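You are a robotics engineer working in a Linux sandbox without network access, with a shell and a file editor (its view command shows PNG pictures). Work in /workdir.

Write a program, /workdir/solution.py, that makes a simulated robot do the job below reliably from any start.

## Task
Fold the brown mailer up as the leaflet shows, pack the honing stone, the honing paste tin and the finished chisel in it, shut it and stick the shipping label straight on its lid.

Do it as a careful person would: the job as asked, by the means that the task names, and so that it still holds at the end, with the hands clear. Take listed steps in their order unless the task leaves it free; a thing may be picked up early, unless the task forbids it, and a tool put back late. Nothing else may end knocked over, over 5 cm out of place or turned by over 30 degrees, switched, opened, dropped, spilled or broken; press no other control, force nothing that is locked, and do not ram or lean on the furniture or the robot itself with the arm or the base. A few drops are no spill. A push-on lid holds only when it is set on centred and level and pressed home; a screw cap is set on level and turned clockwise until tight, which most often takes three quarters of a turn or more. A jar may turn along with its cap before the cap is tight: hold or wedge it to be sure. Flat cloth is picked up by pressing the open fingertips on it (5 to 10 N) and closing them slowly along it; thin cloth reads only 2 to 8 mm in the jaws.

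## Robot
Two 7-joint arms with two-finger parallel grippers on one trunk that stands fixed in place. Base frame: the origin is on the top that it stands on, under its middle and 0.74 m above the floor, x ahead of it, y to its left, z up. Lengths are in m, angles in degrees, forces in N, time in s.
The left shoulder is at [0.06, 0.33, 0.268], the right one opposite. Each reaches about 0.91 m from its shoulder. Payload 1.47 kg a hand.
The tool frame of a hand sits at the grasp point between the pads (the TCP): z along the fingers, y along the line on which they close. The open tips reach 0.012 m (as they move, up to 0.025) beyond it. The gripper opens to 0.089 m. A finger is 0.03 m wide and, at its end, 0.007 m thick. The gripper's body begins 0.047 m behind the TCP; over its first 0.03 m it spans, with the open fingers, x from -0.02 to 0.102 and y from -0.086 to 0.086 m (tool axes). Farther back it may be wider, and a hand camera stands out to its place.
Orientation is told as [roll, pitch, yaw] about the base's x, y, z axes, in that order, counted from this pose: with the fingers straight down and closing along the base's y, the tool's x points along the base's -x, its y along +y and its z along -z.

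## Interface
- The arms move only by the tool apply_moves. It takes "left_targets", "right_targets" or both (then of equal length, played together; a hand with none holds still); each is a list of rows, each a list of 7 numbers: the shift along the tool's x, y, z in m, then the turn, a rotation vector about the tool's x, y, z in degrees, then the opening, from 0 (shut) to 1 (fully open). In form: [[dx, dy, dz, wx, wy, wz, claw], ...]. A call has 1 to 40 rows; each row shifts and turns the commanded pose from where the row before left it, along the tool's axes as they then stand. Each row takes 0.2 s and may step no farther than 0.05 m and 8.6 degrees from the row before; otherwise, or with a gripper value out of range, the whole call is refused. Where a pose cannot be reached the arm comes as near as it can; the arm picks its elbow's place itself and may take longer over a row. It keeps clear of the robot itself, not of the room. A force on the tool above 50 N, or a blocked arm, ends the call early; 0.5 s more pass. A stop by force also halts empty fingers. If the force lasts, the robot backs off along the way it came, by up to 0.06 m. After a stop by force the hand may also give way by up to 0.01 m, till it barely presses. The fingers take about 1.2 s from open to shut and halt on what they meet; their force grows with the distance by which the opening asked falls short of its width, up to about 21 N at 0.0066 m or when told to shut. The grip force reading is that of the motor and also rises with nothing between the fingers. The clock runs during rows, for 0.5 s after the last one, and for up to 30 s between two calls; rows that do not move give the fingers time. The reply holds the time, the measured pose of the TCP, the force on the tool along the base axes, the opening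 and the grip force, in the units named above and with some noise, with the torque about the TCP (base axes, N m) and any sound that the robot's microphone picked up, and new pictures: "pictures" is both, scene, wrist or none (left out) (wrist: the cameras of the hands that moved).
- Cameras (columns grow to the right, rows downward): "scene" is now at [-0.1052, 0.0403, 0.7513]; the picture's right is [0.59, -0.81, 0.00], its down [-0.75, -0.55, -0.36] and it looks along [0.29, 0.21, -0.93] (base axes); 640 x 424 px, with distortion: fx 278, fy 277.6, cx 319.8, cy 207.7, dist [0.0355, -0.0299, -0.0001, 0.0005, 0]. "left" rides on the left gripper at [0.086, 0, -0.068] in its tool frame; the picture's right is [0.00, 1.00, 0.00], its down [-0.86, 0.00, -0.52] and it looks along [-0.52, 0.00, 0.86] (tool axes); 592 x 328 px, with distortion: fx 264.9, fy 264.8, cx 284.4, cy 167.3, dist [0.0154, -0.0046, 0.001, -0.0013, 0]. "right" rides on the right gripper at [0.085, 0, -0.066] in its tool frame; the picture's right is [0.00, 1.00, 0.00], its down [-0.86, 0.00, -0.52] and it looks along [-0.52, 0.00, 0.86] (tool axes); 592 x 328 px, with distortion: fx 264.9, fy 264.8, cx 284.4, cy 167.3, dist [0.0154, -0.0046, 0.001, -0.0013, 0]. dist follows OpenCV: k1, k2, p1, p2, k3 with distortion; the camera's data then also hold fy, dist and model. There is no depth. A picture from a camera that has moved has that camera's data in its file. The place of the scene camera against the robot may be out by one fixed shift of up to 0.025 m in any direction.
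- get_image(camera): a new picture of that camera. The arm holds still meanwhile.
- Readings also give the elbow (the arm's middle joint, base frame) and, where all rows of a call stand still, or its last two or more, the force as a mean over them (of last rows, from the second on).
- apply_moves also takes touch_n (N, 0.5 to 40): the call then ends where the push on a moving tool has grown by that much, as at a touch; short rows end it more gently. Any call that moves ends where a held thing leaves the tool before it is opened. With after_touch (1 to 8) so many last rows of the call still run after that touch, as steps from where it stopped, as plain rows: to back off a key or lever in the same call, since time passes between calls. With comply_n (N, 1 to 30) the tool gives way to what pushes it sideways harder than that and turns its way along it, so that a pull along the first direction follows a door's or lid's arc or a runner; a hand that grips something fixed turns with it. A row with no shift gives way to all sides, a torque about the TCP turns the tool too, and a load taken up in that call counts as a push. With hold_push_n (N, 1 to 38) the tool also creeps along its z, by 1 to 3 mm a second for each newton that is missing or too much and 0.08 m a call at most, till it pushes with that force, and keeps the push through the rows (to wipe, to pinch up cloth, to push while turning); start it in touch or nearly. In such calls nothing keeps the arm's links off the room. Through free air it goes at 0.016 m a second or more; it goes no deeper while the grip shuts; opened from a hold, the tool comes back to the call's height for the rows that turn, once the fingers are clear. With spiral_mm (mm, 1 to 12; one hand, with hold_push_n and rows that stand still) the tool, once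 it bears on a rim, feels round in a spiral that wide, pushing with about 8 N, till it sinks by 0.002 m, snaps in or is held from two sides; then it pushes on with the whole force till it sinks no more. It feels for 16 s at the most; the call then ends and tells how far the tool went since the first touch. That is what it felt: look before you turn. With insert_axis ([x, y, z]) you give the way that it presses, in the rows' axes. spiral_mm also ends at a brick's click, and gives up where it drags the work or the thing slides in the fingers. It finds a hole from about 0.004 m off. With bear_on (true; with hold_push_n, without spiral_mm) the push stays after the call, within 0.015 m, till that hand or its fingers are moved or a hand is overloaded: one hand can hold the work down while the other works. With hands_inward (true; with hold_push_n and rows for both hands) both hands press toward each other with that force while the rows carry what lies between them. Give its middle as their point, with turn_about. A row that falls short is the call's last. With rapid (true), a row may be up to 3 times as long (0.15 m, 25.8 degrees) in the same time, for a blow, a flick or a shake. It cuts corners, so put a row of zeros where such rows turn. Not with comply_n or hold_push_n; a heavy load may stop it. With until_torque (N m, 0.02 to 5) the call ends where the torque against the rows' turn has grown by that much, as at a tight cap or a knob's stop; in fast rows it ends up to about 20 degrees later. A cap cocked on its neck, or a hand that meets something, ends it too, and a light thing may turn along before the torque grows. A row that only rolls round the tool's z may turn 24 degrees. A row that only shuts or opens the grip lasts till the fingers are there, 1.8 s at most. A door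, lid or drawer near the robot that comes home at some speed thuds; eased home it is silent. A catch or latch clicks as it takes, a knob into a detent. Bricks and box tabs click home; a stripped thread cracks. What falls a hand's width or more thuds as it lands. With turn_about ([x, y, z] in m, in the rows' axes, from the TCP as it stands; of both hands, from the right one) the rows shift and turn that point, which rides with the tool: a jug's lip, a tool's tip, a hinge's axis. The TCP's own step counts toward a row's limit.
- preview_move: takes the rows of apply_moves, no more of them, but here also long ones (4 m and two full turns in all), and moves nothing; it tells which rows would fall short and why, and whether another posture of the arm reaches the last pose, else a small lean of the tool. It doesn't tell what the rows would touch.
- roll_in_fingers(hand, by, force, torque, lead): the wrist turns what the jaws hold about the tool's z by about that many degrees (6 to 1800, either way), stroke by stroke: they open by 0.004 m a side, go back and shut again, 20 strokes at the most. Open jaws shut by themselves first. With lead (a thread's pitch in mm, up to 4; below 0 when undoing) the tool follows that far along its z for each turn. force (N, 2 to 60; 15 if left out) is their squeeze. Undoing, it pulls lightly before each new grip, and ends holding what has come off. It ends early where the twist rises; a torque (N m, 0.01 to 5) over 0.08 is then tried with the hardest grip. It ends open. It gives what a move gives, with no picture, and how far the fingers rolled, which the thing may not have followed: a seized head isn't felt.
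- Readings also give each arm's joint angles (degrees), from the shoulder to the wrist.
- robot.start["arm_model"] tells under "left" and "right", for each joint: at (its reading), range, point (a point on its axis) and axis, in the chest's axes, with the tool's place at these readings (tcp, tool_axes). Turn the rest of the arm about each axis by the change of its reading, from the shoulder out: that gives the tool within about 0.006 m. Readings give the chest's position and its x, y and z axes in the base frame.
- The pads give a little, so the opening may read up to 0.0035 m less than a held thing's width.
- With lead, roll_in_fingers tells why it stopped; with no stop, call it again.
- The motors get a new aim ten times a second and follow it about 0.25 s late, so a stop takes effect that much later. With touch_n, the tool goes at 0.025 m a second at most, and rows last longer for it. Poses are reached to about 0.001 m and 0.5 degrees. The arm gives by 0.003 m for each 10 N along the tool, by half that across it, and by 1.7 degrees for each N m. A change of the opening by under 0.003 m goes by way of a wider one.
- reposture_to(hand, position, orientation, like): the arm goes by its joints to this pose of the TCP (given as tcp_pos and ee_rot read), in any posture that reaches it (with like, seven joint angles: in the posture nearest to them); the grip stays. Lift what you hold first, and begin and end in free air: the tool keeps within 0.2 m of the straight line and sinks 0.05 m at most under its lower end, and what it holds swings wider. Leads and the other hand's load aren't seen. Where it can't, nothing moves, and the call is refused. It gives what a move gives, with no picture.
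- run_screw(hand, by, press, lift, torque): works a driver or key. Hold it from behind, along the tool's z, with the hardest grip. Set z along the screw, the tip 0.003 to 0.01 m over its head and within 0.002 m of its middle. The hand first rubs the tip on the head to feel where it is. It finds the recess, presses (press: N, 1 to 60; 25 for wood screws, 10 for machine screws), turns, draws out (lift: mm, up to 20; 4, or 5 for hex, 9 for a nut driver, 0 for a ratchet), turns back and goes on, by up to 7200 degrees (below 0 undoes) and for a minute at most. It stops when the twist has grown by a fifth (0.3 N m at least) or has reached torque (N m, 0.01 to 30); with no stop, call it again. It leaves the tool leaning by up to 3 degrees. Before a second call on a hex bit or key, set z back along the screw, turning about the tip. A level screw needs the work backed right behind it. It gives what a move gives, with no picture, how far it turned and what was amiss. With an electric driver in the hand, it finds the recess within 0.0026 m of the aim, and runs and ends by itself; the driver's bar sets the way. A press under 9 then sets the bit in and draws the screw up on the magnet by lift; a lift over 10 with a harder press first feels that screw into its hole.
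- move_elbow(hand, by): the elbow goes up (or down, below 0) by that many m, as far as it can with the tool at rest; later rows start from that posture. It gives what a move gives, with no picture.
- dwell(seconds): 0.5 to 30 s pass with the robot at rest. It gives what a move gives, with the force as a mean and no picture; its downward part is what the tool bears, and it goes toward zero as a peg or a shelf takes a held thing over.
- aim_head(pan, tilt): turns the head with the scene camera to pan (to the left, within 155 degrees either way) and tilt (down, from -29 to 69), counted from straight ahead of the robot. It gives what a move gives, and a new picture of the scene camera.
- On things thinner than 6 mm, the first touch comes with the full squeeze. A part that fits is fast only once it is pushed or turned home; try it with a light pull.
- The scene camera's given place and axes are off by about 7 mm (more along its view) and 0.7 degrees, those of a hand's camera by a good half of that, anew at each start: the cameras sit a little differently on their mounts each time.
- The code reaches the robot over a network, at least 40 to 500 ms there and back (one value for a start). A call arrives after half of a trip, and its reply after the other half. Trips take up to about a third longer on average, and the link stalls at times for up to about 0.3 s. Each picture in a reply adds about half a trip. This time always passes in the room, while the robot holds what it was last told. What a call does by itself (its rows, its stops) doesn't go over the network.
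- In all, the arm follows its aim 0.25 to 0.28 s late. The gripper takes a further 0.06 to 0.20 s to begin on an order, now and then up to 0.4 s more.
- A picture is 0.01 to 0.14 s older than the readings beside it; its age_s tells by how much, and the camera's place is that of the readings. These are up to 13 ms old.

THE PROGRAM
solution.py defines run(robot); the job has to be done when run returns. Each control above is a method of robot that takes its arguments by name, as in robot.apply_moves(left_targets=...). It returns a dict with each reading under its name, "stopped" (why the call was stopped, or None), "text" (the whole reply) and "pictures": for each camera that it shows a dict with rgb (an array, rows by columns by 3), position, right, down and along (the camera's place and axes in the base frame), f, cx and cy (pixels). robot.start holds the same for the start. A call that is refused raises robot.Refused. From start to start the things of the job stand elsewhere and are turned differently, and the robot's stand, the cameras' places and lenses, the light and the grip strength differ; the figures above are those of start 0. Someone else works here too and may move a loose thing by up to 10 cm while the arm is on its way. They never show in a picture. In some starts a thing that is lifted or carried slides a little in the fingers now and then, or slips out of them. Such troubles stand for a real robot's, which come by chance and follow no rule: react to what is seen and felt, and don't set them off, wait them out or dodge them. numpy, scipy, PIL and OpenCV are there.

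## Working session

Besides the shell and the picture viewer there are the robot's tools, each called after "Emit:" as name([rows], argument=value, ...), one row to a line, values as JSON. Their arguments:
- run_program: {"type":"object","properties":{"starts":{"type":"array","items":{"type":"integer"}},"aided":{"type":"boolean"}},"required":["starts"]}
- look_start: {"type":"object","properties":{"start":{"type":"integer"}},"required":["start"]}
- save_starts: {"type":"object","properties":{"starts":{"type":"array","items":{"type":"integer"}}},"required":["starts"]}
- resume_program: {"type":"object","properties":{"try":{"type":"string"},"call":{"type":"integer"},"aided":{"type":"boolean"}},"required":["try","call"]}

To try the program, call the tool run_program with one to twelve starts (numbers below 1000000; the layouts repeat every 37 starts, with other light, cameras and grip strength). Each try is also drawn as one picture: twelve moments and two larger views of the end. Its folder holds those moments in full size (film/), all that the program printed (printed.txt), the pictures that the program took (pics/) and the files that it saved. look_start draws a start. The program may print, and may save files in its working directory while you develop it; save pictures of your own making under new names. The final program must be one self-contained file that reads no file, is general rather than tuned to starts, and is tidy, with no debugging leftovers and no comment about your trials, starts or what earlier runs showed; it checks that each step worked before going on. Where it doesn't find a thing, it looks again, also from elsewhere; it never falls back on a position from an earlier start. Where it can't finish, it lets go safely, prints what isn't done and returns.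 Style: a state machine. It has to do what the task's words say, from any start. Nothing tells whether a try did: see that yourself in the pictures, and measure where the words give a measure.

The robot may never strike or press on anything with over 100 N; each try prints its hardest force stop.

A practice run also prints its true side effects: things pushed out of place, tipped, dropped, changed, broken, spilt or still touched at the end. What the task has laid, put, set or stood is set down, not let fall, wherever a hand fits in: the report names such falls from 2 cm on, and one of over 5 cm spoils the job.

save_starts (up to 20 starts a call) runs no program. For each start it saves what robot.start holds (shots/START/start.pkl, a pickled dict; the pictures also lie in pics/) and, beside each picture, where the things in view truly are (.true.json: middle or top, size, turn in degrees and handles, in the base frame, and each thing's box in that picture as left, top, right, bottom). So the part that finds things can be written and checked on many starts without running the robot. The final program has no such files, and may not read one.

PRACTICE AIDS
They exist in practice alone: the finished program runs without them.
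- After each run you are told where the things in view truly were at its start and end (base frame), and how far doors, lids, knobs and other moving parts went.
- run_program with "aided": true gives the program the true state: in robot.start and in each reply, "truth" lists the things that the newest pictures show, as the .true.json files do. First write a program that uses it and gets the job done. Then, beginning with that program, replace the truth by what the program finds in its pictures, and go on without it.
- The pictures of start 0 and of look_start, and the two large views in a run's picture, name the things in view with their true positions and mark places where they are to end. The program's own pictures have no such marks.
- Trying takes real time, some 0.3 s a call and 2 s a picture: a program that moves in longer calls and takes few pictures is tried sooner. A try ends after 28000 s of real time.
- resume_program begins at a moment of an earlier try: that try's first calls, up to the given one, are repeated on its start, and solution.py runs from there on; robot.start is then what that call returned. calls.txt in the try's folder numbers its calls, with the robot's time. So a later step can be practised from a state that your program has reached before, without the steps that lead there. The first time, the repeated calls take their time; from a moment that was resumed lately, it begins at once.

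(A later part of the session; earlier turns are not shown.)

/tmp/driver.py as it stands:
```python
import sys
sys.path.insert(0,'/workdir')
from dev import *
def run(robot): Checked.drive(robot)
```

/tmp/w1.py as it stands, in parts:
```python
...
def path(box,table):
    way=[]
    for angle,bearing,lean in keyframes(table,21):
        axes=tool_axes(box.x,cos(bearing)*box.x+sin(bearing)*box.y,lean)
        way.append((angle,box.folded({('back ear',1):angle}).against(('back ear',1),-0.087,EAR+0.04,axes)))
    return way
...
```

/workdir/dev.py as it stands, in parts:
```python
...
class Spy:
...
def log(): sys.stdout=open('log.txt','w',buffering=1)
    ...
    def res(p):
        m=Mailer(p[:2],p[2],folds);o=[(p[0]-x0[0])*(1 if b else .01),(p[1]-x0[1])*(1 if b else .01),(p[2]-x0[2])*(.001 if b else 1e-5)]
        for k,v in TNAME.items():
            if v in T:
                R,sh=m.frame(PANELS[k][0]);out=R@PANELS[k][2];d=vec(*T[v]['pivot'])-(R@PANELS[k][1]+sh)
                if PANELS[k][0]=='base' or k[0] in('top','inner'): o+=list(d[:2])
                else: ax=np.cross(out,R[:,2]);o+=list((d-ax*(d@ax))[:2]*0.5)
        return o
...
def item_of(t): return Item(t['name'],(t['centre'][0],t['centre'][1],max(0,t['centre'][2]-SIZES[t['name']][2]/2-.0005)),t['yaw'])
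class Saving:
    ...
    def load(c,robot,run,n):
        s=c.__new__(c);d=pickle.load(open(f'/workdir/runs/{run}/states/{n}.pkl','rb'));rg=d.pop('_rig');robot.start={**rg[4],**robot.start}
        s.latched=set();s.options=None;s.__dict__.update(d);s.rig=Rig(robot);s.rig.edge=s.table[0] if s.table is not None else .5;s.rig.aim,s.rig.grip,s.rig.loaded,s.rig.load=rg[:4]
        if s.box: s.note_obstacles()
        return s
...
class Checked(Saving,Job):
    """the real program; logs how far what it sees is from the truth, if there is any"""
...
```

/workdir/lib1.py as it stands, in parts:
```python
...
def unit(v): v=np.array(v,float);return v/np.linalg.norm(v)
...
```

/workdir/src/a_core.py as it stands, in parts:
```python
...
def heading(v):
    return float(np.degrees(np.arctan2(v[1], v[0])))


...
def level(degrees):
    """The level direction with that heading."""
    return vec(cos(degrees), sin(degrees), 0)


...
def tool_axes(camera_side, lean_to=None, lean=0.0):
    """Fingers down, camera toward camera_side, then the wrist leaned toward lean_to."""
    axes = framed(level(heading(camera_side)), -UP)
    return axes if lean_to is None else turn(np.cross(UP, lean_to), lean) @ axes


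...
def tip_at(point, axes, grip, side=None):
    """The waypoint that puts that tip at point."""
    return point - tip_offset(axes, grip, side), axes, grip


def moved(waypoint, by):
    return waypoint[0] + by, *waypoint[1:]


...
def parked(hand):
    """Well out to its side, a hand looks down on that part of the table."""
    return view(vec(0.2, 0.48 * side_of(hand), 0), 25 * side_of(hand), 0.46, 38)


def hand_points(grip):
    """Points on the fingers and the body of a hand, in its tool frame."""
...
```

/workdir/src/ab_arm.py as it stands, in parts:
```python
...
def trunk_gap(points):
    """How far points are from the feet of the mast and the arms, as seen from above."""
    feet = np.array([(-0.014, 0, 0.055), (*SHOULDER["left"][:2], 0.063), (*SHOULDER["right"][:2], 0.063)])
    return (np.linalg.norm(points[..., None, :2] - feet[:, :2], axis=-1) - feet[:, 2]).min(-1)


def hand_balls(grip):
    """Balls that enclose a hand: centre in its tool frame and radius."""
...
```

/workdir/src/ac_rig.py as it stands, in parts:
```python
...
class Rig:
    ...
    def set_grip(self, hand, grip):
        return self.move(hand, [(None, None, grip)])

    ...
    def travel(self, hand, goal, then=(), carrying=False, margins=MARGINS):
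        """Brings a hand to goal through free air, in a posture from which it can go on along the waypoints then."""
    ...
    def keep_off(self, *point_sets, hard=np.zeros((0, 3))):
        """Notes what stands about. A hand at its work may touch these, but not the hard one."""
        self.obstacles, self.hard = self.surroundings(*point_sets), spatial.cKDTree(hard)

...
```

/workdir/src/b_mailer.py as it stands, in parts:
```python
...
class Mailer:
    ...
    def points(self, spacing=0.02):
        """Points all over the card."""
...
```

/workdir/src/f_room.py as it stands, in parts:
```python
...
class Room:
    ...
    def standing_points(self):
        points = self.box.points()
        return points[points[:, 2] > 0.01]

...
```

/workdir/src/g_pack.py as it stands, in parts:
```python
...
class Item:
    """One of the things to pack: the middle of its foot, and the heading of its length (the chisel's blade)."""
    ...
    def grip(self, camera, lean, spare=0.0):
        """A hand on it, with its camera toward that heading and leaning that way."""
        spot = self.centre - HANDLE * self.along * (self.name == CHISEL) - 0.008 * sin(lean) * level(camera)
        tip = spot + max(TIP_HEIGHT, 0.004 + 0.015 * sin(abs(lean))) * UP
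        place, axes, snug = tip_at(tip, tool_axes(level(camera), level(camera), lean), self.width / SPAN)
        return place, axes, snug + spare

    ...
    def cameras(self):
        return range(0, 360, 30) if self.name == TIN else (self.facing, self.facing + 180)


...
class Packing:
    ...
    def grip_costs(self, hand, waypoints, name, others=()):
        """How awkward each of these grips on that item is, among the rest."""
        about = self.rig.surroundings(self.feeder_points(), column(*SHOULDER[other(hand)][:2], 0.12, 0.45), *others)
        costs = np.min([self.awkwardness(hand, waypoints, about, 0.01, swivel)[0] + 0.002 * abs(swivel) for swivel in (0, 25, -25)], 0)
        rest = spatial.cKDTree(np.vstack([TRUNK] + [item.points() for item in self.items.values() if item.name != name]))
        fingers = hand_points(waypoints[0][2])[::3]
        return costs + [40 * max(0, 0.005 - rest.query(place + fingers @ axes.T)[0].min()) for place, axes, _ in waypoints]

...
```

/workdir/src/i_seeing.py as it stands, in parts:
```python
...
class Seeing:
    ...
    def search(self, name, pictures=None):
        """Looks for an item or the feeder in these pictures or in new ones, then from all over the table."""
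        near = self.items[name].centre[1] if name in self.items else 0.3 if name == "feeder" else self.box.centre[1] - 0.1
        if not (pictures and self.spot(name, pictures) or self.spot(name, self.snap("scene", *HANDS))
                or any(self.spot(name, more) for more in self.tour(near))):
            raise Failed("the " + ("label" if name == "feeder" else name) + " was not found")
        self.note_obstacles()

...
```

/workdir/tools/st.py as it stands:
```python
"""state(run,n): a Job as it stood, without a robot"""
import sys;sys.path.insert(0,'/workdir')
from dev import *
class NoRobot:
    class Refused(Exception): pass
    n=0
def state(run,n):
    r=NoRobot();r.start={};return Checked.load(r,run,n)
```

```bash
cd /workdir; cp /tmp/driver.py solution.py; head -12 runs/076_start0/log.txt | cut -c1-420; grep -c "body" runs/076_start0/log.txt
```

```text
dict_keys(['stopped', 'text', 'left hand would fall short', 'pictures'])
0 48 103 66 9 0.0 0.02 left hand would fall short: row 3 (row 3: the arm would meet the other arm; short by 0.089 m and 0.0 degrees; no clear posture reaches the last pose from here)
dict_keys(['stopped', 'text', 'left hand would fall short', 'pictures'])
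1 42 84 34 27 0.0 0.02 left hand would fall short: row 3 (row 3: the arm would meet the robot's body; short by 0.065 m and 0.0 degrees; no clear posture reaches the last pose from here)
dict_keys(['stopped', 'text', 'left hand would fall short', 'pictures'])
2 67 41 53 21 0.0 0.02 left hand would fall short: row 3 (row 3: the arm would meet the robot's body; short by 0.052 m and 0.0 degrees; no clear posture reaches the last pose from here)
3 44 -20 6 26 0.4 0.02 left hand would fall short: row 3 (row 3: the arm would meet the robot's body; short by 0.084 m and 0.0 degrees; no clear posture reaches the last pose from here)
4 66 2 68 32 0.55 0.05 left hand would fall short: row 3 (row 3: the arm would meet the robot's body; short by 0.075 m and 0.0 degrees; no clear posture reaches the last pose from here)
5 64 41 3 18 0.0 0.05 left hand would fall short: row 3 (row 3: the arm would meet the other arm; short by 0.084 m and 0.0 degrees; no clear posture reaches the last pose from here)
6 49 -23 52 41 0.4 0.03 left hand would fall short: row 3 (row 3: the arm would meet the robot's body; short by 0.078 m and 0.0 degrees; no clear posture reaches the last pose from here)
7 79 -34 27 34 0.4 0.02 left hand would fall short: row 3 (row 3: the arm would meet the robot's body; short by 0.07 m and 0.0 degrees; no clear posture reaches the last pose from here)
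8 58 88 11 39 0.4 0.05 left hand would fall short: row 3 (row 3: the arm would meet the robot's body; short by 0.048 m and 0.0 degrees; no clear posture reaches the last pose from here)
164
```

```bash
cd /workdir; cat > /tmp/pr.py <<'EOF'
import sys;sys.path.insert(0,'/workdir')
from dev import *
D=pickle.load(open('runs/076_start0/probe.pkl','rb'));foot=vec(.06,-.33,0);R=[]
for p1,p2,A,g,t in D:
    m=re.search(r"\(row 3: the arm would meet the robot's body; short by ([\d.]+) m and ([\d.]+)",t)
    if not m: continue
    p=p2+unit(p1-p2)*float(m[1]);H=hand_points(g);P=p+H@A.T;ok=P[:,2]<.33
    d=np.linalg.norm((P-foot)[:,:2],axis=1)+9*~ok;k=d.argmin()
    B=hand_balls(g);C=p+B[:,:3]@A.T;e=np.linalg.norm((C-foot)[:,:2],axis=1)-B[:,3];j=e.argmin()
    R.append((P[k,2],heading(P[k]-foot),d[k],*H[k],g,j,e[j],C[j,2]))
R=np.array(R);R=R[np.argsort(R[:,0])]
for r in R[::2]: print('z%3.0f b%3.0f d%3.0f part(%3.0f,%3.0f,%4.0f) g%.2f | ball %2d %3.0f z%3.0f'%(r[0]*1e3,r[1],r[2]*1e3,*(r[3:6]*1e3),r[6],r[7],r[8]*1e3,r[9]*1e3))
EOF
python /tmp/pr.py
```

```text
z -7 b 63 d 50 part(-15, 24,  25) g0.40 | ball  0  52 z -3
z  3 b 57 d 67 part(-15, 24,  25) g0.40 | ball  0  69 z  8
z  4 b 11 d110 part(-15, -6,  24) g0.00 | ball  5 105 z 13
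z  6 b 65 d 67 part(-15,  6,  24) g0.00 | ball  0  68 z  9
z  9 b 16 d 94 part(-15,  6,  24) g0.00 | ball  0  94 z 11
z  9 b 52 d104 part(-15,  6,  24) g0.00 | ball  0  99 z 13
z 11 b 16 d 63 part(-15,-24,  25) g0.40 | ball  5  65 z 14
z 12 b 44 d 61 part(-15,-30,  23) g0.55 | ball  5  62 z 12
z 12 b 50 d 83 part(-15,  6,  24) g0.00 | ball  0  84 z 11
z 12 b 55 d 83 part(-15,-24,  25) g0.40 | ball  5  83 z 18
z 14 b 24 d 87 part(-15, 24,  25) g0.40 | ball  0  88 z 20
z 15 b 67 d 48 part(-15, 24,  25) g0.40 | ball  0  50 z 10
z 16 b 29 d 71 part(-15,  0,  24) g0.00 | ball  0  73 z 21
z 17 b 56 d 89 part(-15, 24,  25) g0.40 | ball  0  88 z 21
z 18 b 36 d 59 part(-15, -6,  24) g0.00 | ball  5  61 z 14
z 19 b 20 d 62 part(-15,  6,  24) g0.00 | ball  0  64 z 13
z 19 b 15 d 49 part(-15,  0,  24) g0.00 | ball  5  51 z 13
z 19 b 21 d 91 part(-15, -6,  24) g0.00 | ball  5  92 z 24
z 20 b 30 d 84 part(-15,-24,  25) g0.40 | ball  5  85 z 23
z 20 b 80 d 71 part(-15,  6,  14) g0.00 | ball  0  70 z 21
z 20 b 50 d 60 part(-15, 24,  23) g0.55 | ball  0  62 z 15
z 22 b 51 d 79 part(-15, -6,  24) g0.00 | ball  5  81 z 25
z 23 b 71 d 90 part(-15, 24,  25) g0.40 | ball  0  87 z 23
z 24 b 45 d 67 part(-15,-30,  23) g0.55 | ball  5  67 z 16
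z 25 b 32 d 88 part(-15,-24,  25) g0.40 | ball  5  89 z 32
z 26 b 31 d 90 part(-15,-24,  25) g0.40 | ball  5  85 z 22
z 26 b 93 d 67 part(-15,-30,  23) g0.55 | ball  5  68 z 30
z 26 b 72 d 83 part(-15, 30,  23) g0.55 | ball  0  77 z 22
z 27 b 32 d 90 part(  7,-37,  15) g0.55 | ball  5  82 z 28
z 28 b 43 d 66 part(-15,-30,  23) g0.55 | ball  5  66 z 23
z 29 b 52 d 91 part(-15, 24,  25) g0.40 | ball  0  88 z 35
z 29 b 43 d 82 part(-15, 24,  25) g0.40 | ball  0  81 z 22
z 30 b 35 d 65 part(-15,-24,  23) g0.55 | ball  5  65 z 21
z 31 b 12 d111 part( -7,-13,  16) g0.00 | ball  5 104 z 25
z 32 b 43 d 80 part(-15, 24,  25) g0.40 | ball  0  82 z 35
z 33 b 43 d 76 part(-15, 24,  25) g0.40 | ball  0  78 z 33
z 34 b 29 d 85 part(-15,-30,  23) g0.55 | ball  5  84 z 35
z 34 b 20 d 76 part(-15, -6,  24) g0.00 | ball 10  77 z155
z 35 b  5 d 81 part(-15, 30,  23) g0.55 | ball  0  81 z 32
z 35 b 64 d 90 part( -7, 37,  15) g0.55 | ball  0  85 z 35
z 37 b 56 d 76 part(-15, 30,  23) g0.55 | ball  0  75 z 32
z 39 b  9 d 87 part(-15, 30,  23) g0.55 | ball  0  87 z 45
z 39 b 17 d 96 part(-15, -6,  24) g0.00 | ball  5  93 z 47
z 40 b 47 d 85 part(-15,-24,  25) g0.40 | ball  5  85 z 47
z 40 b 68 d 90 part( 15,  6,  24) g0.00 | ball  0  88 z 46
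z 44 b 65 d 67 part(-15,-24,  23) g0.55 | ball  5  69 z 47
z 46 b 76 d 57 part(-15, -6,  24) g0.00 | ball  5  59 z 46
z 47 b 36 d 71 part(-15,-24,  25) g0.40 | ball  5  73 z 49
z 47 b 75 d 70 part(-15,-24,  25) g0.40 | ball  5  71 z 54
z 47 b 57 d 85 part(-15,  6,  24) g0.00 | ball  0  85 z 44
z 48 b 66 d 84 part(-15, 30,  23) g0.55 | ball  0  81 z 53
z 48 b 87 d 57 part(-15,-24,  23) g0.55 | ball  5  59 z 46
z 49 b 35 d 91 part(-15, 30,  23) g0.55 | ball  0  89 z 56
z 50 b 64 d 86 part(-15,  6,  24) g0.00 | ball  0  86 z 44
z 52 b 32 d 63 part(-15, -6,  24) g0.00 | ball  5  64 z 44
z 53 b 22 d 90 part(-15,-30,  23) g0.55 | ball  5  89 z 58
z 54 b 74 d 81 part(-15, 30,  23) g0.55 | ball  0  76 z 56
z 55 b 46 d 89 part( -7, 66, -33) g0.40 | ball  2  86 z 62
z 55 b 60 d 60 part(-15,-18,  25) g0.40 | ball  5  63 z 55
z 55 b 74 d 67 part(-15,-18,  25) g0.40 | ball  5  68 z 63
z 57 b 59 d 70 part(-15,-24,  23) g0.55 | ball  5  71 z 63
z 61 b 64 d 80 part( -5, 30,  23) g0.55 | ball  0  74 z 66
z 62 b 31 d 90 part( -7,-66, -33) g0.40 | ball  7  86 z 71
z 66 b 23 d 93 part( -7, 66, -33) g0.40 | ball  2  91 z 71
z 68 b 32 d 94 part( -7, 66, -33) g0.40 | ball  2  90 z 78
z 72 b 57 d104 part( -7, 48, -34) g0.00 | ball  2 101 z 76
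z 75 b 31 d 83 part( -7,-72, -35) g0.55 | ball  7  79 z 81
z 76 b 75 d101 part( -6, 52, -46) g0.00 | ball  3  97 z 92
z 77 b 88 d 68 part(  7, 72, -35) g0.55 | ball  2  65 z 82
z 77 b 34 d 89 part(-28, 52, -46) g0.00 | ball  3  96 z 91
z 78 b 29 d 92 part( -7,-66, -33) g0.40 | ball  7  89 z 85
z 82 b 53 d 84 part(-28, 52, -46) g0.40 | ball  2  87 z 75
z 86 b 55 d 86 part( -7, 72, -35) g0.55 | ball  2  83 z 89
z 87 b 52 d 87 part(-28,-52, -46) g0.00 | ball  5  90 z 11
z 91 b 27 d 95 part(-28,-52, -46) g0.00 | ball  7  97 z 81
z 95 b 68 d 70 part(-28,-52, -46) g0.00 | ball  8  77 z103
z100 b 54 d 73 part(-55,  0, -81) g0.00 | ball 10  66 z110
z104 b 55 d 62 part(-28,-52, -46) g0.40 | ball  7  64 z114
z110 b 51 d 92 part( -7,-72, -35) g0.55 | ball  5  87 z 51
z111 b 62 d 89 part(-28, 52, -46) g0.00 | ball  2  93 z 96
z116 b 66 d 77 part(-55, 18, -81) g0.00 | ball 10  77 z127
z120 b 11 d 80 part(-55,-18, -81) g0.00 | ball 10  80 z134
```

```bash
cd /workdir; cat > /tmp/pr.py <<'EOF'
import sys;sys.path.insert(0,'/workdir')
from dev import *
D=pickle.load(open('runs/076_start0/probe.pkl','rb'));foot=vec(.06,-.33,0);S=[]
for p1,p2,A,g,t in D:
    m=re.search(r"\(row 3: the arm would meet the robot's body; short by ([\d.]+) m and ([\d.]+)",t)
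    if m: S.append((p2+unit(p1-p2)*float(m[1]),A,g,float(m[1])))
print(np.sort([s[3] for s in S])[::4])
for name,gg in(('asked',None),('open',1.)):
    R=[]
    for p,A,g,_ in S:
        H=hand_points(gg or g);P=p+H@A.T;d=np.linalg.norm((P-foot)[:,:2],axis=1);k=d.argmin();R.append((d[k],heading(P[k]-foot),P[k,2],*H[k]))
    R=np.array(R);print(name,np.percentile(R[:,0],[0,10,25,50,75,90,100]))
for z in (.024,0,-.02,-.04,-.06,-.08,-.1,-.14,-.2):
    d=[np.linalg.norm((p+A[:,2]*z-foot)[:2]) for p,A,g,_ in S];print(z,np.percentile(d,[0,10,25,50,75,90,100]))
for r in R[np.argsort(R[:,1])][::4]: print((r*[1e3,1,1e3,1e3,1e3,1e3]).round())
EOF
python /tmp/pr.py
```

```text
[0.024 0.029 0.037 0.037 0.038 0.041 0.042 0.042 0.045 0.047 0.048 0.05  0.052 0.053 0.056 0.058 0.061 0.062 0.064 0.065 0.067 0.068 0.069 0.07  0.07  0.071 0.072 0.074 0.075 0.076 0.076 0.077 0.078 0.08  0.081 0.081
 0.083 0.084 0.088 0.092 0.1  ]
asked [0.0477 0.0623 0.0683 0.0808 0.0885 0.0938 0.1121]
open [0.0544 0.067  0.0712 0.0754 0.0811 0.0838 0.0859]
0.024 [0.0581 0.0733 0.0858 0.1023 0.115  0.1274 0.1558]
0 [0.074  0.0883 0.098  0.117  0.127  0.1337 0.156 ]
-0.02 [0.0853 0.1002 0.1091 0.1289 0.1379 0.1434 0.1576]
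-0.04 [0.0972 0.1114 0.1214 0.1399 0.1495 0.1542 0.1592]
-0.06 [0.1089 0.123  0.1339 0.15   0.1613 0.1678 0.1719]
-0.08 [0.1205 0.1324 0.1452 0.1594 0.1744 0.1821 0.1884]
-0.1 [0.1285 0.1403 0.1562 0.1687 0.1881 0.1965 0.2059]
-0.14 [0.1434 0.1613 0.1733 0.1915 0.2184 0.228  0.2409]
-0.2 [0.1587 0.184  0.1997 0.2334 0.2583 0.2754 0.2935]
[ 72. -11.  12. -15.  44.  12.]
[ 86.  -2.  54. -15.  50.  12.]
[ 86.   2.  71. -15.  50.  12.]
[ 84.   8.  48. -15.  44.  12.]
[ 80.  11. 120. -55. -18. -81.]
[ 82.  12.  83. -15. -50.  12.]
[ 83.  18.  58.  -5. -50.  12.]
[ 83.  20.  54. -15. -50.  12.]
[ 71.  24.  82.  -7.  92. -46.]
[ 84.  26.  37. -15.  44.  12.]
[ 83.  29.  75. -15.  50.  12.]
[ 64.  30.   4. -15.  44.  12.]
[ 82.  31.  53. -15. -50.  12.]
[ 74.  32.  21. -15. -50.  12.]
[ 64.  33. 108.  -7.  92. -46.]
[ 83.  35.  67. -15.  50.  12.]
[ 76.  36.  24. -15.  50.  12.]
[ 66.  37.  15. -15. -44.  12.]
[ 80.  38.  83. -15. -50.  12.]
[ 69.  41.  78.  -7. -92. -46.]
[ 61.  42. -15. -15.  44.  12.]
[ 79.  44.  54. -15. -50.  12.]
[ 61.  46.  20. -15.  44.  12.]
[ 64.  47. 102.  -7.  92. -46.]
[ 78.  50.  32. -15. -44.  12.]
[ 74.  51.  27. -15. -44.  12.]
[ 75.  54.  35. -15. -44.  12.]
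[ 76.  55.  35. -15.  50.  12.]
[ 70.  57. 104.  -7.  92. -46.]
[ 76.  60.  40. -15.  50.  12.]
[ 76.  60.  60. -15. -50.  12.]
[ 74.  62.  30. -15.  50.  12.]
[ 75.  64.  78. -15. -44.  12.]
[ 67.  66.  95. -28. -52. -46.]
[ 74.  68.  33. -15. -50.  12.]
[ 74.  72.  77. -15. -44.  12.]
[ 70.  75.  22. -15.  50.  12.]
[ 61.  76.  83.  -7.  92. -46.]
[ 72.  78. 124.  -7. -92. -46.]
[ 71.  86.  73. -15. -50.  12.]
[ 72. 100.  59. -15. -44.  12.]
```

```bash
cd /workdir; cat > solution.py <<'EOF'
import sys
sys.path.insert(0,'/workdir')
from dev import *
def run(robot):
    log();rig=Rig(robot);out=[];rng=np.random.default_rng(1)
    def rows(hand,poses):
        p,R=rig.aim[hand];o=[]
        for g,A,c in poses:
            o.append([float(v) for v in (*(R.T@(g-p)),*np.degrees(Rotation.from_matrix(R.T@A).as_rotvec()),c)]);p,R=g,A
        return o
    rig.keep_off([(x, y, 0.09) for x in np.arange(0, 0.5, 0.04) for y in np.arange(-0.8, 0.8, 0.04)])
    rig.travel('right',parked('right'))
    foot=vec(.06,-.33,0)
    for flip in (0,180):
      rig.travel('left',(vec(.3,-.1,.2),tool_axes(level(flip)),None))
      for g in (.42,.6):
        rig.set_grip('left',g)
        for b in (90,105,120,75):
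          for lean in (30,45,55,65):
           for out_ in (0,.02):
            A=tool_axes(level(b-90+flip),level(b-90),lean)
            tip=foot+out_*level(b-90)+.016*UP
            p1=tip_at(tip+.15*level(b),A,g)[0];p2=tip_at(tip+.07*level(b),A,g)[0]
            try: r=robot.preview_move(left_targets=rows('left',[(vec(.26,-.18,.1),A,g),(p1,A,g),(p2,A,g)]))
            except robot.Refused as e: print('ref',e);continue
            t=' | '.join(l for l in r['text'].split('\n') if not l.startswith(('left_','right_','time_s','chest','head')))
            m=re.search(r"\(row (\d): (.*?); short by ([\d.]+) m",t)
            print(flip,g,b,lean,out_,m and (m[1],m[2][-12:],round(70+1e3*float(m[3]))));out.append((p1,p2,A,g,t))
    pickle.dump(out,open('probe.pkl','wb'))
EOF
```

```text
(no output)
```

Emit:
run_program(starts=[0])

```text
start 0: the program ran to its end; ended at 73 s after 135 calls; force stops 0; side effects: none; picture: runs/077_start0/film.png
truly, at the start (base frame, m): brown mailer middle [0.282, 0.136, 0.002], turned 109.0 degrees; honing stone middle [0.139, -0.143, 0.009], turned 106.0 degrees; brown mailer inside top [0.278, 0.135, 0.003], turned 109.0 degrees; honing paste tin middle [0.318, -0.183, 0.009], turned 69.0 degrees; finished chisel middle [0.225, -0.176, 0.01], turned -77.0 degrees; shipping label middle [0.156, 0.494, 0.075], turned 85.0 degrees; brown mailer left front ear middle [0.411, 0.041, 0.002], turned to -0.0 degrees (shut 90.0, open 0.0); brown mailer left inner wall middle [0.35, -0.061, 0.002], turned to 0.0 degrees (shut 90.0, open 0.0); brown mailer left wall top middle [0.338, -0.029, 0.002], turned to 0.0 degrees (shut 90.0, open 0.0); brown mailer left outer wall middle [0.327, 0.004, 0.002], turned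 to 0.0 degrees (shut 90.0, open 0.0); brown mailer right front ear middle [0.325, 0.291, 0.002], turned to -0.0 degrees (shut 90.0, open 0.0); brown mailer front wall middle [0.369, 0.167, 0.002], turned to 0.0 degrees (shut 90.0, open 0.0); brown mailer right outer wall middle [0.236, 0.269, 0.002], turned to 0.0 degrees (shut 90.0, open 0.0); brown mailer left back ear middle [0.238, -0.019, 0.002], turned to 0.0 degrees (shut 90.0, open 0.0); brown mailer right wall top middle [0.225, 0.302, 0.002], turned to 0.0 degrees (shut 90.0, open 0.0); brown mailer right inner wall middle [0.214, 0.334, 0.002], turned to 0.0 degrees (shut 90.0, open 0.0)
truly, at the end (base frame, m): brown mailer middle [0.282, 0.136, 0.002], turned 109.0 degrees; honing stone middle [0.139, -0.143, 0.009], turned 106.0 degrees; brown mailer inside top [0.278, 0.135, 0.003], turned 109.0 degrees; honing paste tin middle [0.318, -0.183, 0.009], turned 69.0 degrees; finished chisel middle [0.225, -0.176, 0.01], turned -77.0 degrees; brown mailer left inner wall middle [0.35, -0.061, 0.002], turned to 0.0 degrees (shut 90.0, open 0.0); brown mailer left wall top middle [0.338, -0.029, 0.002], turned to 0.0 degrees (shut 90.0, open 0.0); brown mailer left back ear middle [0.238, -0.019, 0.002], turned to 0.0 degrees (shut 90.0, open 0.0); brown mailer left outer wall middle [0.327, 0.004, 0.002], turned to 0.0 degrees (shut 90.0, open 0.0); brown mailer left lid wing middle [0.145, -0.038, 0.002], turned to 0.0 degrees (shut 90.0, open 0.0); brown mailer left front ear middle [0.411, 0.041, 0.002], turned to -0.0 degrees (shut 90.0, open 0.0); brown mailer back wall middle [0.194, 0.106, 0.002], turned to -0.0 degrees (shut 90.0, open 0.0); brown mailer lid middle [0.107, 0.077, 0.002], turned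 to -0.0 degrees (shut 90.0, open 0.0); maple dowel middle [0.187, -0.622, 0.033], turned 90.0 degrees; brown mailer front wall middle [0.369, 0.167, 0.002], turned to 0.0 degrees (shut 90.0, open 0.0); maple dowel middle [0.187, -0.664, 0.033], turned 90.0 degrees
truly, parts that move: brown mailer left front ear turns from 90 (shut) to 0 (open) degrees: -0 at the start, -0 to -0 on the way, -0 at the end; brown mailer left inner wall turns from 90 (shut) to 0 (open) degrees: 0 at the start, 0 to 0 on the way, 0 at the end; brown mailer left wall top turns from 90 (shut) to 0 (open) degrees: 0 at the start, 0 to 0 on the way, 0 at the end; brown mailer left outer wall turns from 90 (shut) to 0 (open) degrees: 0 at the start, 0 to 0 on the way, 0 at the end; brown mailer right front ear turns from 90 (shut) to 0 (open) degrees: -0 at the start, -0 to -0 on the way, -0 at the end; brown mailer front wall turns from 90 (shut) to 0 (open) degrees: 0 at the start, 0 to 0 on the way, 0 at the end; brown mailer right outer wall turns from 90 (shut) to 0 (open) degrees: 0 at the start, 0 to 0 on the way, 0 at the end; brown mailer left back ear turns from 90 (shut) to 0 (open) degrees: 0 at the start, 0 to 0 on the way, 0 at the end
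```

```bash
cd /workdir; cp /tmp/driver.py solution.py; python - <<'EOF'
import re,collections
T=collections.defaultdict(list)
for l in open('runs/077_start0/log.txt'):
    p=l.split(None,5)
    if len(p)<6: print(l);continue
    r=eval(p[5]);T[tuple(p[:3])].append(f"{p[3]}/{p[4]}:"+('-' if r is None else f"{r[2]}"+('' if r[0]=='3' and 'body' in r[1] else f"[{r[0]}{r[1][-4:]}]")))
for k,v in T.items(): print(*k,' '.join(v))
EOF
```

```text
0 0.42 90 30/0:137 30/0.02:129 45/0:130 45/0.02:116 55/0:125 55/0.02:106 65/0:120 65/0.02:98
0 0.42 105 30/0:131 30/0.02:123 45/0:125 45/0.02:111 55/0:120 55/0.02:102 65/0:116 65/0.02:96
0 0.42 120 30/0:127 30/0.02:118 45/0:120 45/0.02:109 55/0:118 55/0.02:99 65/0:113 65/0.02:99
0 0.42 75 30/0:141 30/0.02:132 45/0:133 45/0.02:121 55/0:129 55/0.02:111 65/0:179[2der)] 65/0.02:153[2der)]
0 0.6 90 30/0:142 30/0.02:134 45/0:134 45/0.02:120 55/0:130 55/0.02:108 65/0:124 65/0.02:106
0 0.6 105 30/0:137 30/0.02:128 45/0:130 45/0.02:115 55/0:125 55/0.02:105 65/0:120 65/0.02:103
0 0.6 120 30/0:132 30/0.02:123 45/0:127 45/0.02:113 55/0:122 55/0.02:106 65/0:116 65/0.02:108
0 0.6 75 30/0:147 30/0.02:137 45/0:140 45/0.02:125 55/0:134 55/0.02:114 65/0:181[2der)] 65/0.02:155[2der)]
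180 0.42 90 30/0:137 30/0.02:129 45/0:130 45/0.02:116 55/0:125 55/0.02:106 65/0:120 65/0.02:98
180 0.42 105 30/0:131 30/0.02:123 45/0:125 45/0.02:111 55/0:120 55/0.02:102 65/0:116 65/0.02:96
180 0.42 120 30/0:127 30/0.02:118 45/0:122 45/0.02:109 55/0:118 55/0.02:99 65/0:113 65/0.02:99
180 0.42 75 30/0:141 30/0.02:132 45/0:133 45/0.02:121 55/0:130 55/0.02:111 65/0:124 65/0.02:101
180 0.6 90 30/0:142 30/0.02:134 45/0:134 45/0.02:120 55/0:130 55/0.02:108 65/0:124 65/0.02:106
180 0.6 105 30/0:137 30/0.02:128 45/0:130 45/0.02:115 55/0:125 55/0.02:105 65/0:120 65/0.02:103
180 0.6 120 30/0:132 30/0.02:123 45/0:127 45/0.02:113 55/0:122 55/0.02:106 65/0:116 65/0.02:108
180 0.6 75 30/0:147 30/0.02:137 45/0:140 45/0.02:125 55/0:134 55/0.02:113 65/0:129 65/0.02:108
```

```bash
cd /workdir; cat > /tmp/pr.py <<'EOF'
import sys;sys.path.insert(0,'/workdir')
from dev import *
S=[]
for run,gg in(('076',1.),('077',None)):
  for p1,p2,A,g,t in pickle.load(open(f'runs/{run}_start0/probe.pkl','rb')):
    m=re.search(r"\(row 3: the arm would meet the robot's body; short by ([\d.]+) m and ([\d.]+)",t)
    if m: p=p2+unit(p1-p2)*float(m[1]);B=hand_balls(gg or g);S.append((p+hand_points(gg or g)@A.T,gg or g,p+B[:,:3]@A.T,B[:,3]))
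G=np.array([s[1] for s in S])
for dx in (0,.008,.012,.016,.02,.024):
    c=vec(.06+dx,-.33);d=np.array([np.linalg.norm(s[0][:,:2]-c,axis=1).min() for s in S]);e=np.array([(np.linalg.norm(s[2][:,:2]-c,axis=1)-s[3]).min() for s in S])
    print(dx,*[(np.percentile(d[G==g],[0,20,50,80,100])*1e3).round() for g in(1,.42,.6)],'balls',*[(np.percentile(e[G==g],[0,50,100])*1e3).round() for g in(1,.42,.6)])
import json
gaps=[]
for n in range(37):
    T={}
    for f in glob.glob(f'shots/{n}/pics/*.true.json'):
        j=json.load(open(f))
        for t in (j if isinstance(j,list) else j.get('things',[])): T[t['name']]=t
    for name in ITEMS:
        if name in T:
            it=item_of(T[name]);P=it.points();gaps.append((round(float(trunk_gap(P).min())*1e3),n,name[7:12],it.centre[:2].round(3).tolist(),it.facing))
for g in sorted(gaps)[:14]: print(g)
EOF
python /tmp/pr.py
```

```text
0 [54. 70. 75. 82. 86.] [64. 69. 72. 76. 78.] [62. 66. 70. 73. 76.] balls [49. 69. 84.] [61. 69. 76.] [58. 65. 73.]
0.008 [51. 66. 72. 75. 78.] [64. 66. 68. 71. 74.] [62. 63. 66. 68. 73.] balls [43. 65. 76.] [62. 66. 70.] [59. 62. 67.]
0.012 [47. 63. 70. 72. 76.] [65. 65. 66. 68. 72.] [61. 62. 64. 66. 71.] balls [39. 62. 74.] [61. 64. 68.] [58. 61. 68.]
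0.016 [43. 61. 68. 69. 78.] [62. 63. 65. 67. 71.] [58. 60. 63. 65. 69.] balls [36. 59. 75.] [59. 63. 67.] [55. 59. 66.]
0.02 [39. 58. 65. 67. 78.] [58. 61. 63. 67. 71.] [55. 58. 61. 64. 68.] balls [32. 57. 75.] [56. 61. 66.] [52. 58. 65.]
0.024 [35. 56. 62. 65. 76.] [54. 58. 62. 67. 72.] [52. 55. 60. 64. 69.] balls [28. 54. 76.] [53. 60. 66.] [49. 56. 64.]
(5, 20, 'stone', [0.172, -0.372], -8.0)
(10, 36, 'stone', [0.126, -0.239], -173.0)
(12, 26, 'd chi', [0.03, -0.206], -34.0)
(15, 28, 'd chi', [0.117, -0.179], -128.0)
(24, 34, 'stone', [0.162, -0.24], 73.0)
(25, 20, 'd chi', [0.038, -0.178], 62.0)
(27, 15, 'stone', [0.031, -0.202], -32.0)
(29, 11, 'd chi', [0.059, -0.226], 180.0)
(31, 14, 'stone', [0.176, -0.418], 134.0)
(34, 31, 'd chi', [0.187, -0.223], -174.0)
(35, 35, 'paste', [0.177, -0.296], 143.0)
(42, 9, 'stone', [0.199, -0.34], -129.0)
(45, 2, 'd chi', [0.121, -0.09], -174.0)
(46, 8, 'stone', [0.13, -0.204], 6.0)
```

```bash
cd /workdir; cat tools/fake.py; cat > /tmp/ev.py <<'EOF'
import sys;sys.path.insert(0,'/workdir/tools')
from st import *
import pickle
R=pickle.load(open('/workdir/runs/075_start122/rec.pkl','rb'))
r=NoRobot();r.start={'arm_model':R[0][2]['arm_model']};j=Checked.load(r,'075_start122',479)
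def barred(ws):
    B=hand_balls(ws[0][2]);C=np.array([p+B[:,:3]@A.T for p,A,_ in ws])
    return (np.hypot(C[...,0]-.068,np.abs(C[...,1])-.33)-B[:,3]).min(1)<.074
rng=np.random.default_rng(0);res=[]
while len(res)<150:
    name=ITEMS[rng.integers(3)];it=Item(name,(rng.uniform(0,.25),rng.uniform(-.5,-.08),0),rng.uniform(0,360))
    g=trunk_gap(it.points()).min()
    if not .004<g<.06: continue
    j.items={name:it};row=[]
    for leans,out,spare in(((0,15,-15,28,-30,-45),(0,),.28),((0,15,-15,28,-30,45,-45,-58),(0,.015),.2)):
        best=99
        for hand in HANDS:
            ws=[moved(it.grip(c,l,spare),o*np.sign(l)*level(c)*(name!=TIN)) for c in it.cameras() for l in leans for o in out]
            best=min(best,(j.grip_costs(hand,ws,name,[j.standing_points()])+10*barred(ws)).min())
        row.append(best)
    res.append((name[7:12],*it.centre[:2].round(3),round(it.facing),round(g*1e3),*np.round(row,2)))
A=np.array([r[5:] for r in res]);print((A<.6).mean(0),(A<1.2).mean(0),(A<5).mean(0))
for r in res:
    if r[-1]>1.2: print(*r)
EOF
python /tmp/ev.py
```

```text
"""kinematic stand-in for the robot: checks routes and plans on all layouts"""
import sys;sys.path.insert(0,'/workdir');sys.path.insert(0,'/workdir/tools')
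import os;os.environ['OMP_NUM_THREADS']='1';os.environ['OPENBLAS_NUM_THREADS']='1'
from dev import *
import json,traceback
def truth(s):
    T={}
    for f in sorted(glob.glob(f'/workdir/shots/{s}/pics/*.true.json')):
        d=json.load(open(f))
        for t in (d if isinstance(d,list) else d.get('things',d)): T[t['name']]=t
    T.setdefault(TIN,dict(name=TIN,centre=(.3,-.55,.009),yaw=0));T.setdefault(CHISEL,dict(name=CHISEL,centre=(.3,-.55,.009),yaw=0))
    return T
LAB={1:(.15,.5,0),2:(.1,.55,10),7:(.2,.55,-10),8:(.08,.52,0),34:(.1,.55,20)}
class Fake:
    def __init__(s,n):
        s.start=pickle.load(open(f'/workdir/shots/{n}/start.pkl','rb'));s.arm={h:Arm(h,s.start) for h in HANDS};s.q={h:np.radians(s.start[h+'_joint angles']) for h in HANDS}
        s.cmd={h:tuple(a[0] for a in s.arm[h].chain(s.q[h][None])[:2]) for h in HANDS};s.w={h:.089 for h in HANDS};s.t=0;s.n=0;s.start={**s.start,**s.rep(),'pictures':None};s.worst=[1,1]
    def rep(s,stopped=None):
        r={'stopped':stopped,'text':''};s.n+=1
        for h in HANDS:
            p,R=s.cmd[h];r.update({h+'_tcp_pos':p,h+'_ee_rot':Rotation.from_matrix(R@HOME_AXES.T).as_euler('xyz',degrees=True),h+'_gripper_width':s.w[h],h+'_wrist_force':[0,0,0],h+'_joint angles':np.degrees(s.q[h])})
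        return r
    def apply_moves(s,**k):
        names=[];fr=sys._getframe(1);L={}
        while fr: names.append(fr.f_code.co_name);L[names[-1]]=fr.f_locals;fr=fr.f_back
        part=1;stop=None
        if 'touch_n' in k:
            if 'press' in names: part=.6
            elif 'pry' in names: part=.8 if 'floor' not in L['pry'] else 0.01
            elif 'press_label' in names: part=.7
            elif 'set_down' in names: part=.93
        for h in HANDS:
            rows=k.get(h+'_targets')
            if not rows: continue
            s.t+=.2*len(rows)*(1 if 'touch_n' not in k else 1.5)/(2 if len(k.get(other(h)+'_targets',[])) else 1)+.8
            if part<1: rows=rows[:int(len(rows)*part)];stop='changed by as much as was asked'
            P=[];p,R=s.cmd[h]
            for r in rows:
                assert np.linalg.norm(r[:3])<=.05 and np.linalg.norm(r[3:6])<=8.6 and 0<=r[6]<=1,(r,names)
                p=p+R@r[:3];R=R@Rotation.from_rotvec(np.radians(r[3:6])).as_matrix();P.append((p,R));s.w[h]=max(r[6]*SPAN,.003)
                if r[6]==0 and 'fold_side' in names: s.w[h]=.009
                if r[6]==0 and 'take' in names: s.w[h]=SIZES[L['take']['name']][1]
            if P: s.q[h]=s.arm[h].follow(s.q[h][None],P)[0][0,-1];s.cmd[h]=P[-1]
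        return s.rep(stop)
    Refused=KeyError
    def move_elbow(s,hand,by):
        q=s.arm[hand].natural(s.cmd[hand][0][None],s.cmd[hand][1][None])[0][0];print('   elbow',np.degrees(s.q[hand]).round(),np.degrees(q).round());s.q[hand]=q;s.t+=2;return s.rep()
    def reposture_to(s,hand,position,orientation,like):
        q=np.radians(like);s.t+=.6+np.abs(np.degrees(q-s.q[hand])).max()/45;s.q[hand]=q;s.cmd[hand]=(vec(*position),Rotation.from_euler('xyz',orientation,degrees=True).as_matrix()@HOME_AXES);s.swings=getattr(s,'swings',0)+1;return s.rep()
Fake.__module__="fake"
class Dry(Job):
    MOST_TRIES=3
    def begin(s,name):
        s.steps.append(name);s.tries[name]-=1;pickle.dump(s,open(f'/tmp/fake_{s.n}.pkl','wb'));s.tries[name]+=1
    def look(s,expected=None):
        if expected: s.box=s.box.folded(expected)
        s.note_obstacles();return s.box
    def observe(s,e): s.note_obstacles()
    def snap(s,*n): return []
    def slip(s,*a): return vec(0,0,0),0,True
    def find(s,name,hand):
        if name in s.packed: s.packed[name]=vec(-.043,-.04,0)
        if name in s.items and s.is_rolled(1) and (np.abs(s.box.local(s.items[name].centre)[:2])<(.055,.095)).all(): s.packed[name]=s.box.local(s.items.pop(name).centre)
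        s.note_obstacles();return True
    def spot_laid_label(s): s.label=(s.box.at(*LABEL_SPOT,LID_TOP),s.box.facing);return True
    def attempt(s,action,*a):
        try: action(*a);return None
        except Failed as e: print('   ',s.n,s.steps[-1],e,[f.name+':'+str(f.lineno) for f in traceback.extract_tb(sys.exc_info()[2])][1:4],getattr(s.rig,'why',''),flush=True);s.rig.why='';return e
    def survey(s):
        T=truth(s.n);rig=s.rig;s.table=table_of(s.n);rig.edge=s.table[0];b=T['brown mailer'];s.box=Mailer(b['centre'],b['yaw']-90);s.items={k:item_of(T[k]) for k in ITEMS}
        t=T.get('shipping label');s.label=s.feeder=(vec(*t['centre']),t['yaw']-90) if t else (vec(*LAB[s.n][:2],.075),LAB[s.n][2])
        rig.keep_off(np.array([(x,y,.09) for x in np.arange(0,.5,.04) for y in np.arange(-.8,.8,.04)]))
        for hand in sorted(HANDS,key=lambda h:-side_of(h)*rig.pose(h)[0][1]): rig.travel(hand,parked(hand))
        for hand in HANDS:
            k=side_of(hand);c=s.box.at(-.04,0)
            for b,d,sl in ((-25,.36,40),(100,.36,25),(40,.3,25)):
                try: rig.travel(hand,view(c,b*k,d,sl))
                except Failed as e: print('view',s.n,hand,b)
            s.go(hand,parked(hand))
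        s.stand_by(*HANDS);s.settle({name: 0 for name in s.box.folds if name not in ('front','back','lid')})
        t=time.process_time();import hashlib;key='/tmp/plan_%d_%s.pkl'%(s.n,hashlib.md5((open('/workdir/src/f_room.py').read()+open('/workdir/src/c_paths.py').read()+open('/workdir/src/ab_arm.py').read()).encode()).hexdigest())
        if os.path.exists(key): s.__dict__.update(pickle.load(open(key,'rb')))
        else: s.plan_places();pickle.dump({k:getattr(s,k) for k in 'options places costs zones feeder_tree label_side front_side base_lean'.split()},open(key,'wb'))
        if '-q' not in sys.argv: print(s.n,f'{time.process_time()-t:.0f}s',s.front_side,s.base_lean,s.label_side,plan_text(s),flush=True)
        if '-p' in sys.argv: raise SystemExit
def one(n):
    f=Fake(n);j=Dry(f);j.n=n;j.steps=[];t=time.process_time()
    if '-r' in sys.argv: j=pickle.load(open(f'/tmp/fake_{n}.pkl','rb'));f=j.rig.robot
    try: j.run();print('    ok' if not j.undone() else '    FAILED',n,f'{f.t:.0f}s robot, {time.process_time()-t:.0f}s cpu, swings',getattr(f,'swings',0),[x[1][-5:] for x in j.steps if x[0]=='shift_aside'],flush=True)
    except SystemExit: sys.stdout.flush()
    except Exception: print(n,traceback.format_exc()[-900:],flush=True)
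Dry.__module__='fake';sys.modules['fake']=sys.modules[__name__]
if __name__=='__main__':
    import multiprocessing as mp
    ns=[int(a) for a in sys.argv[1:] if a[0]!='-'] or range(37)
    with mp.Pool(2) as p: p.map(one,ns,1)
[0.66   0.8667] [0.76 0.9 ] [0.82   0.9067]
stone 0.141 -0.391 87 7 10.64 10.0
d chi 0.168 -0.366 256 39 10.47 10.06
d chi 0.003 -0.201 258 14 1.41 1.41
d chi 0.146 -0.3 92 13 11.62 11.56
stone 0.154 -0.364 258 21 11.5 10.49
stone 0.107 -0.238 136 22 10.45 10.32
stone 0.14 -0.249 309 36 10.75 10.57
d chi 0.149 -0.351 265 16 11.35 10.62
stone 0.144 -0.322 91 7 11.57 11.58
d chi 0.107 -0.262 128 4 11.48 10.95
stone 0.13 -0.242 316 34 11.02 10.62
d chi 0.139 -0.337 272 4 11.48 11.14
d chi 0.136 -0.407 253 21 10.62 10.16
d chi 0.161 -0.387 254 38 11.1 10.4
d chi 0.066 -0.441 349 33 11.9 10.43
```

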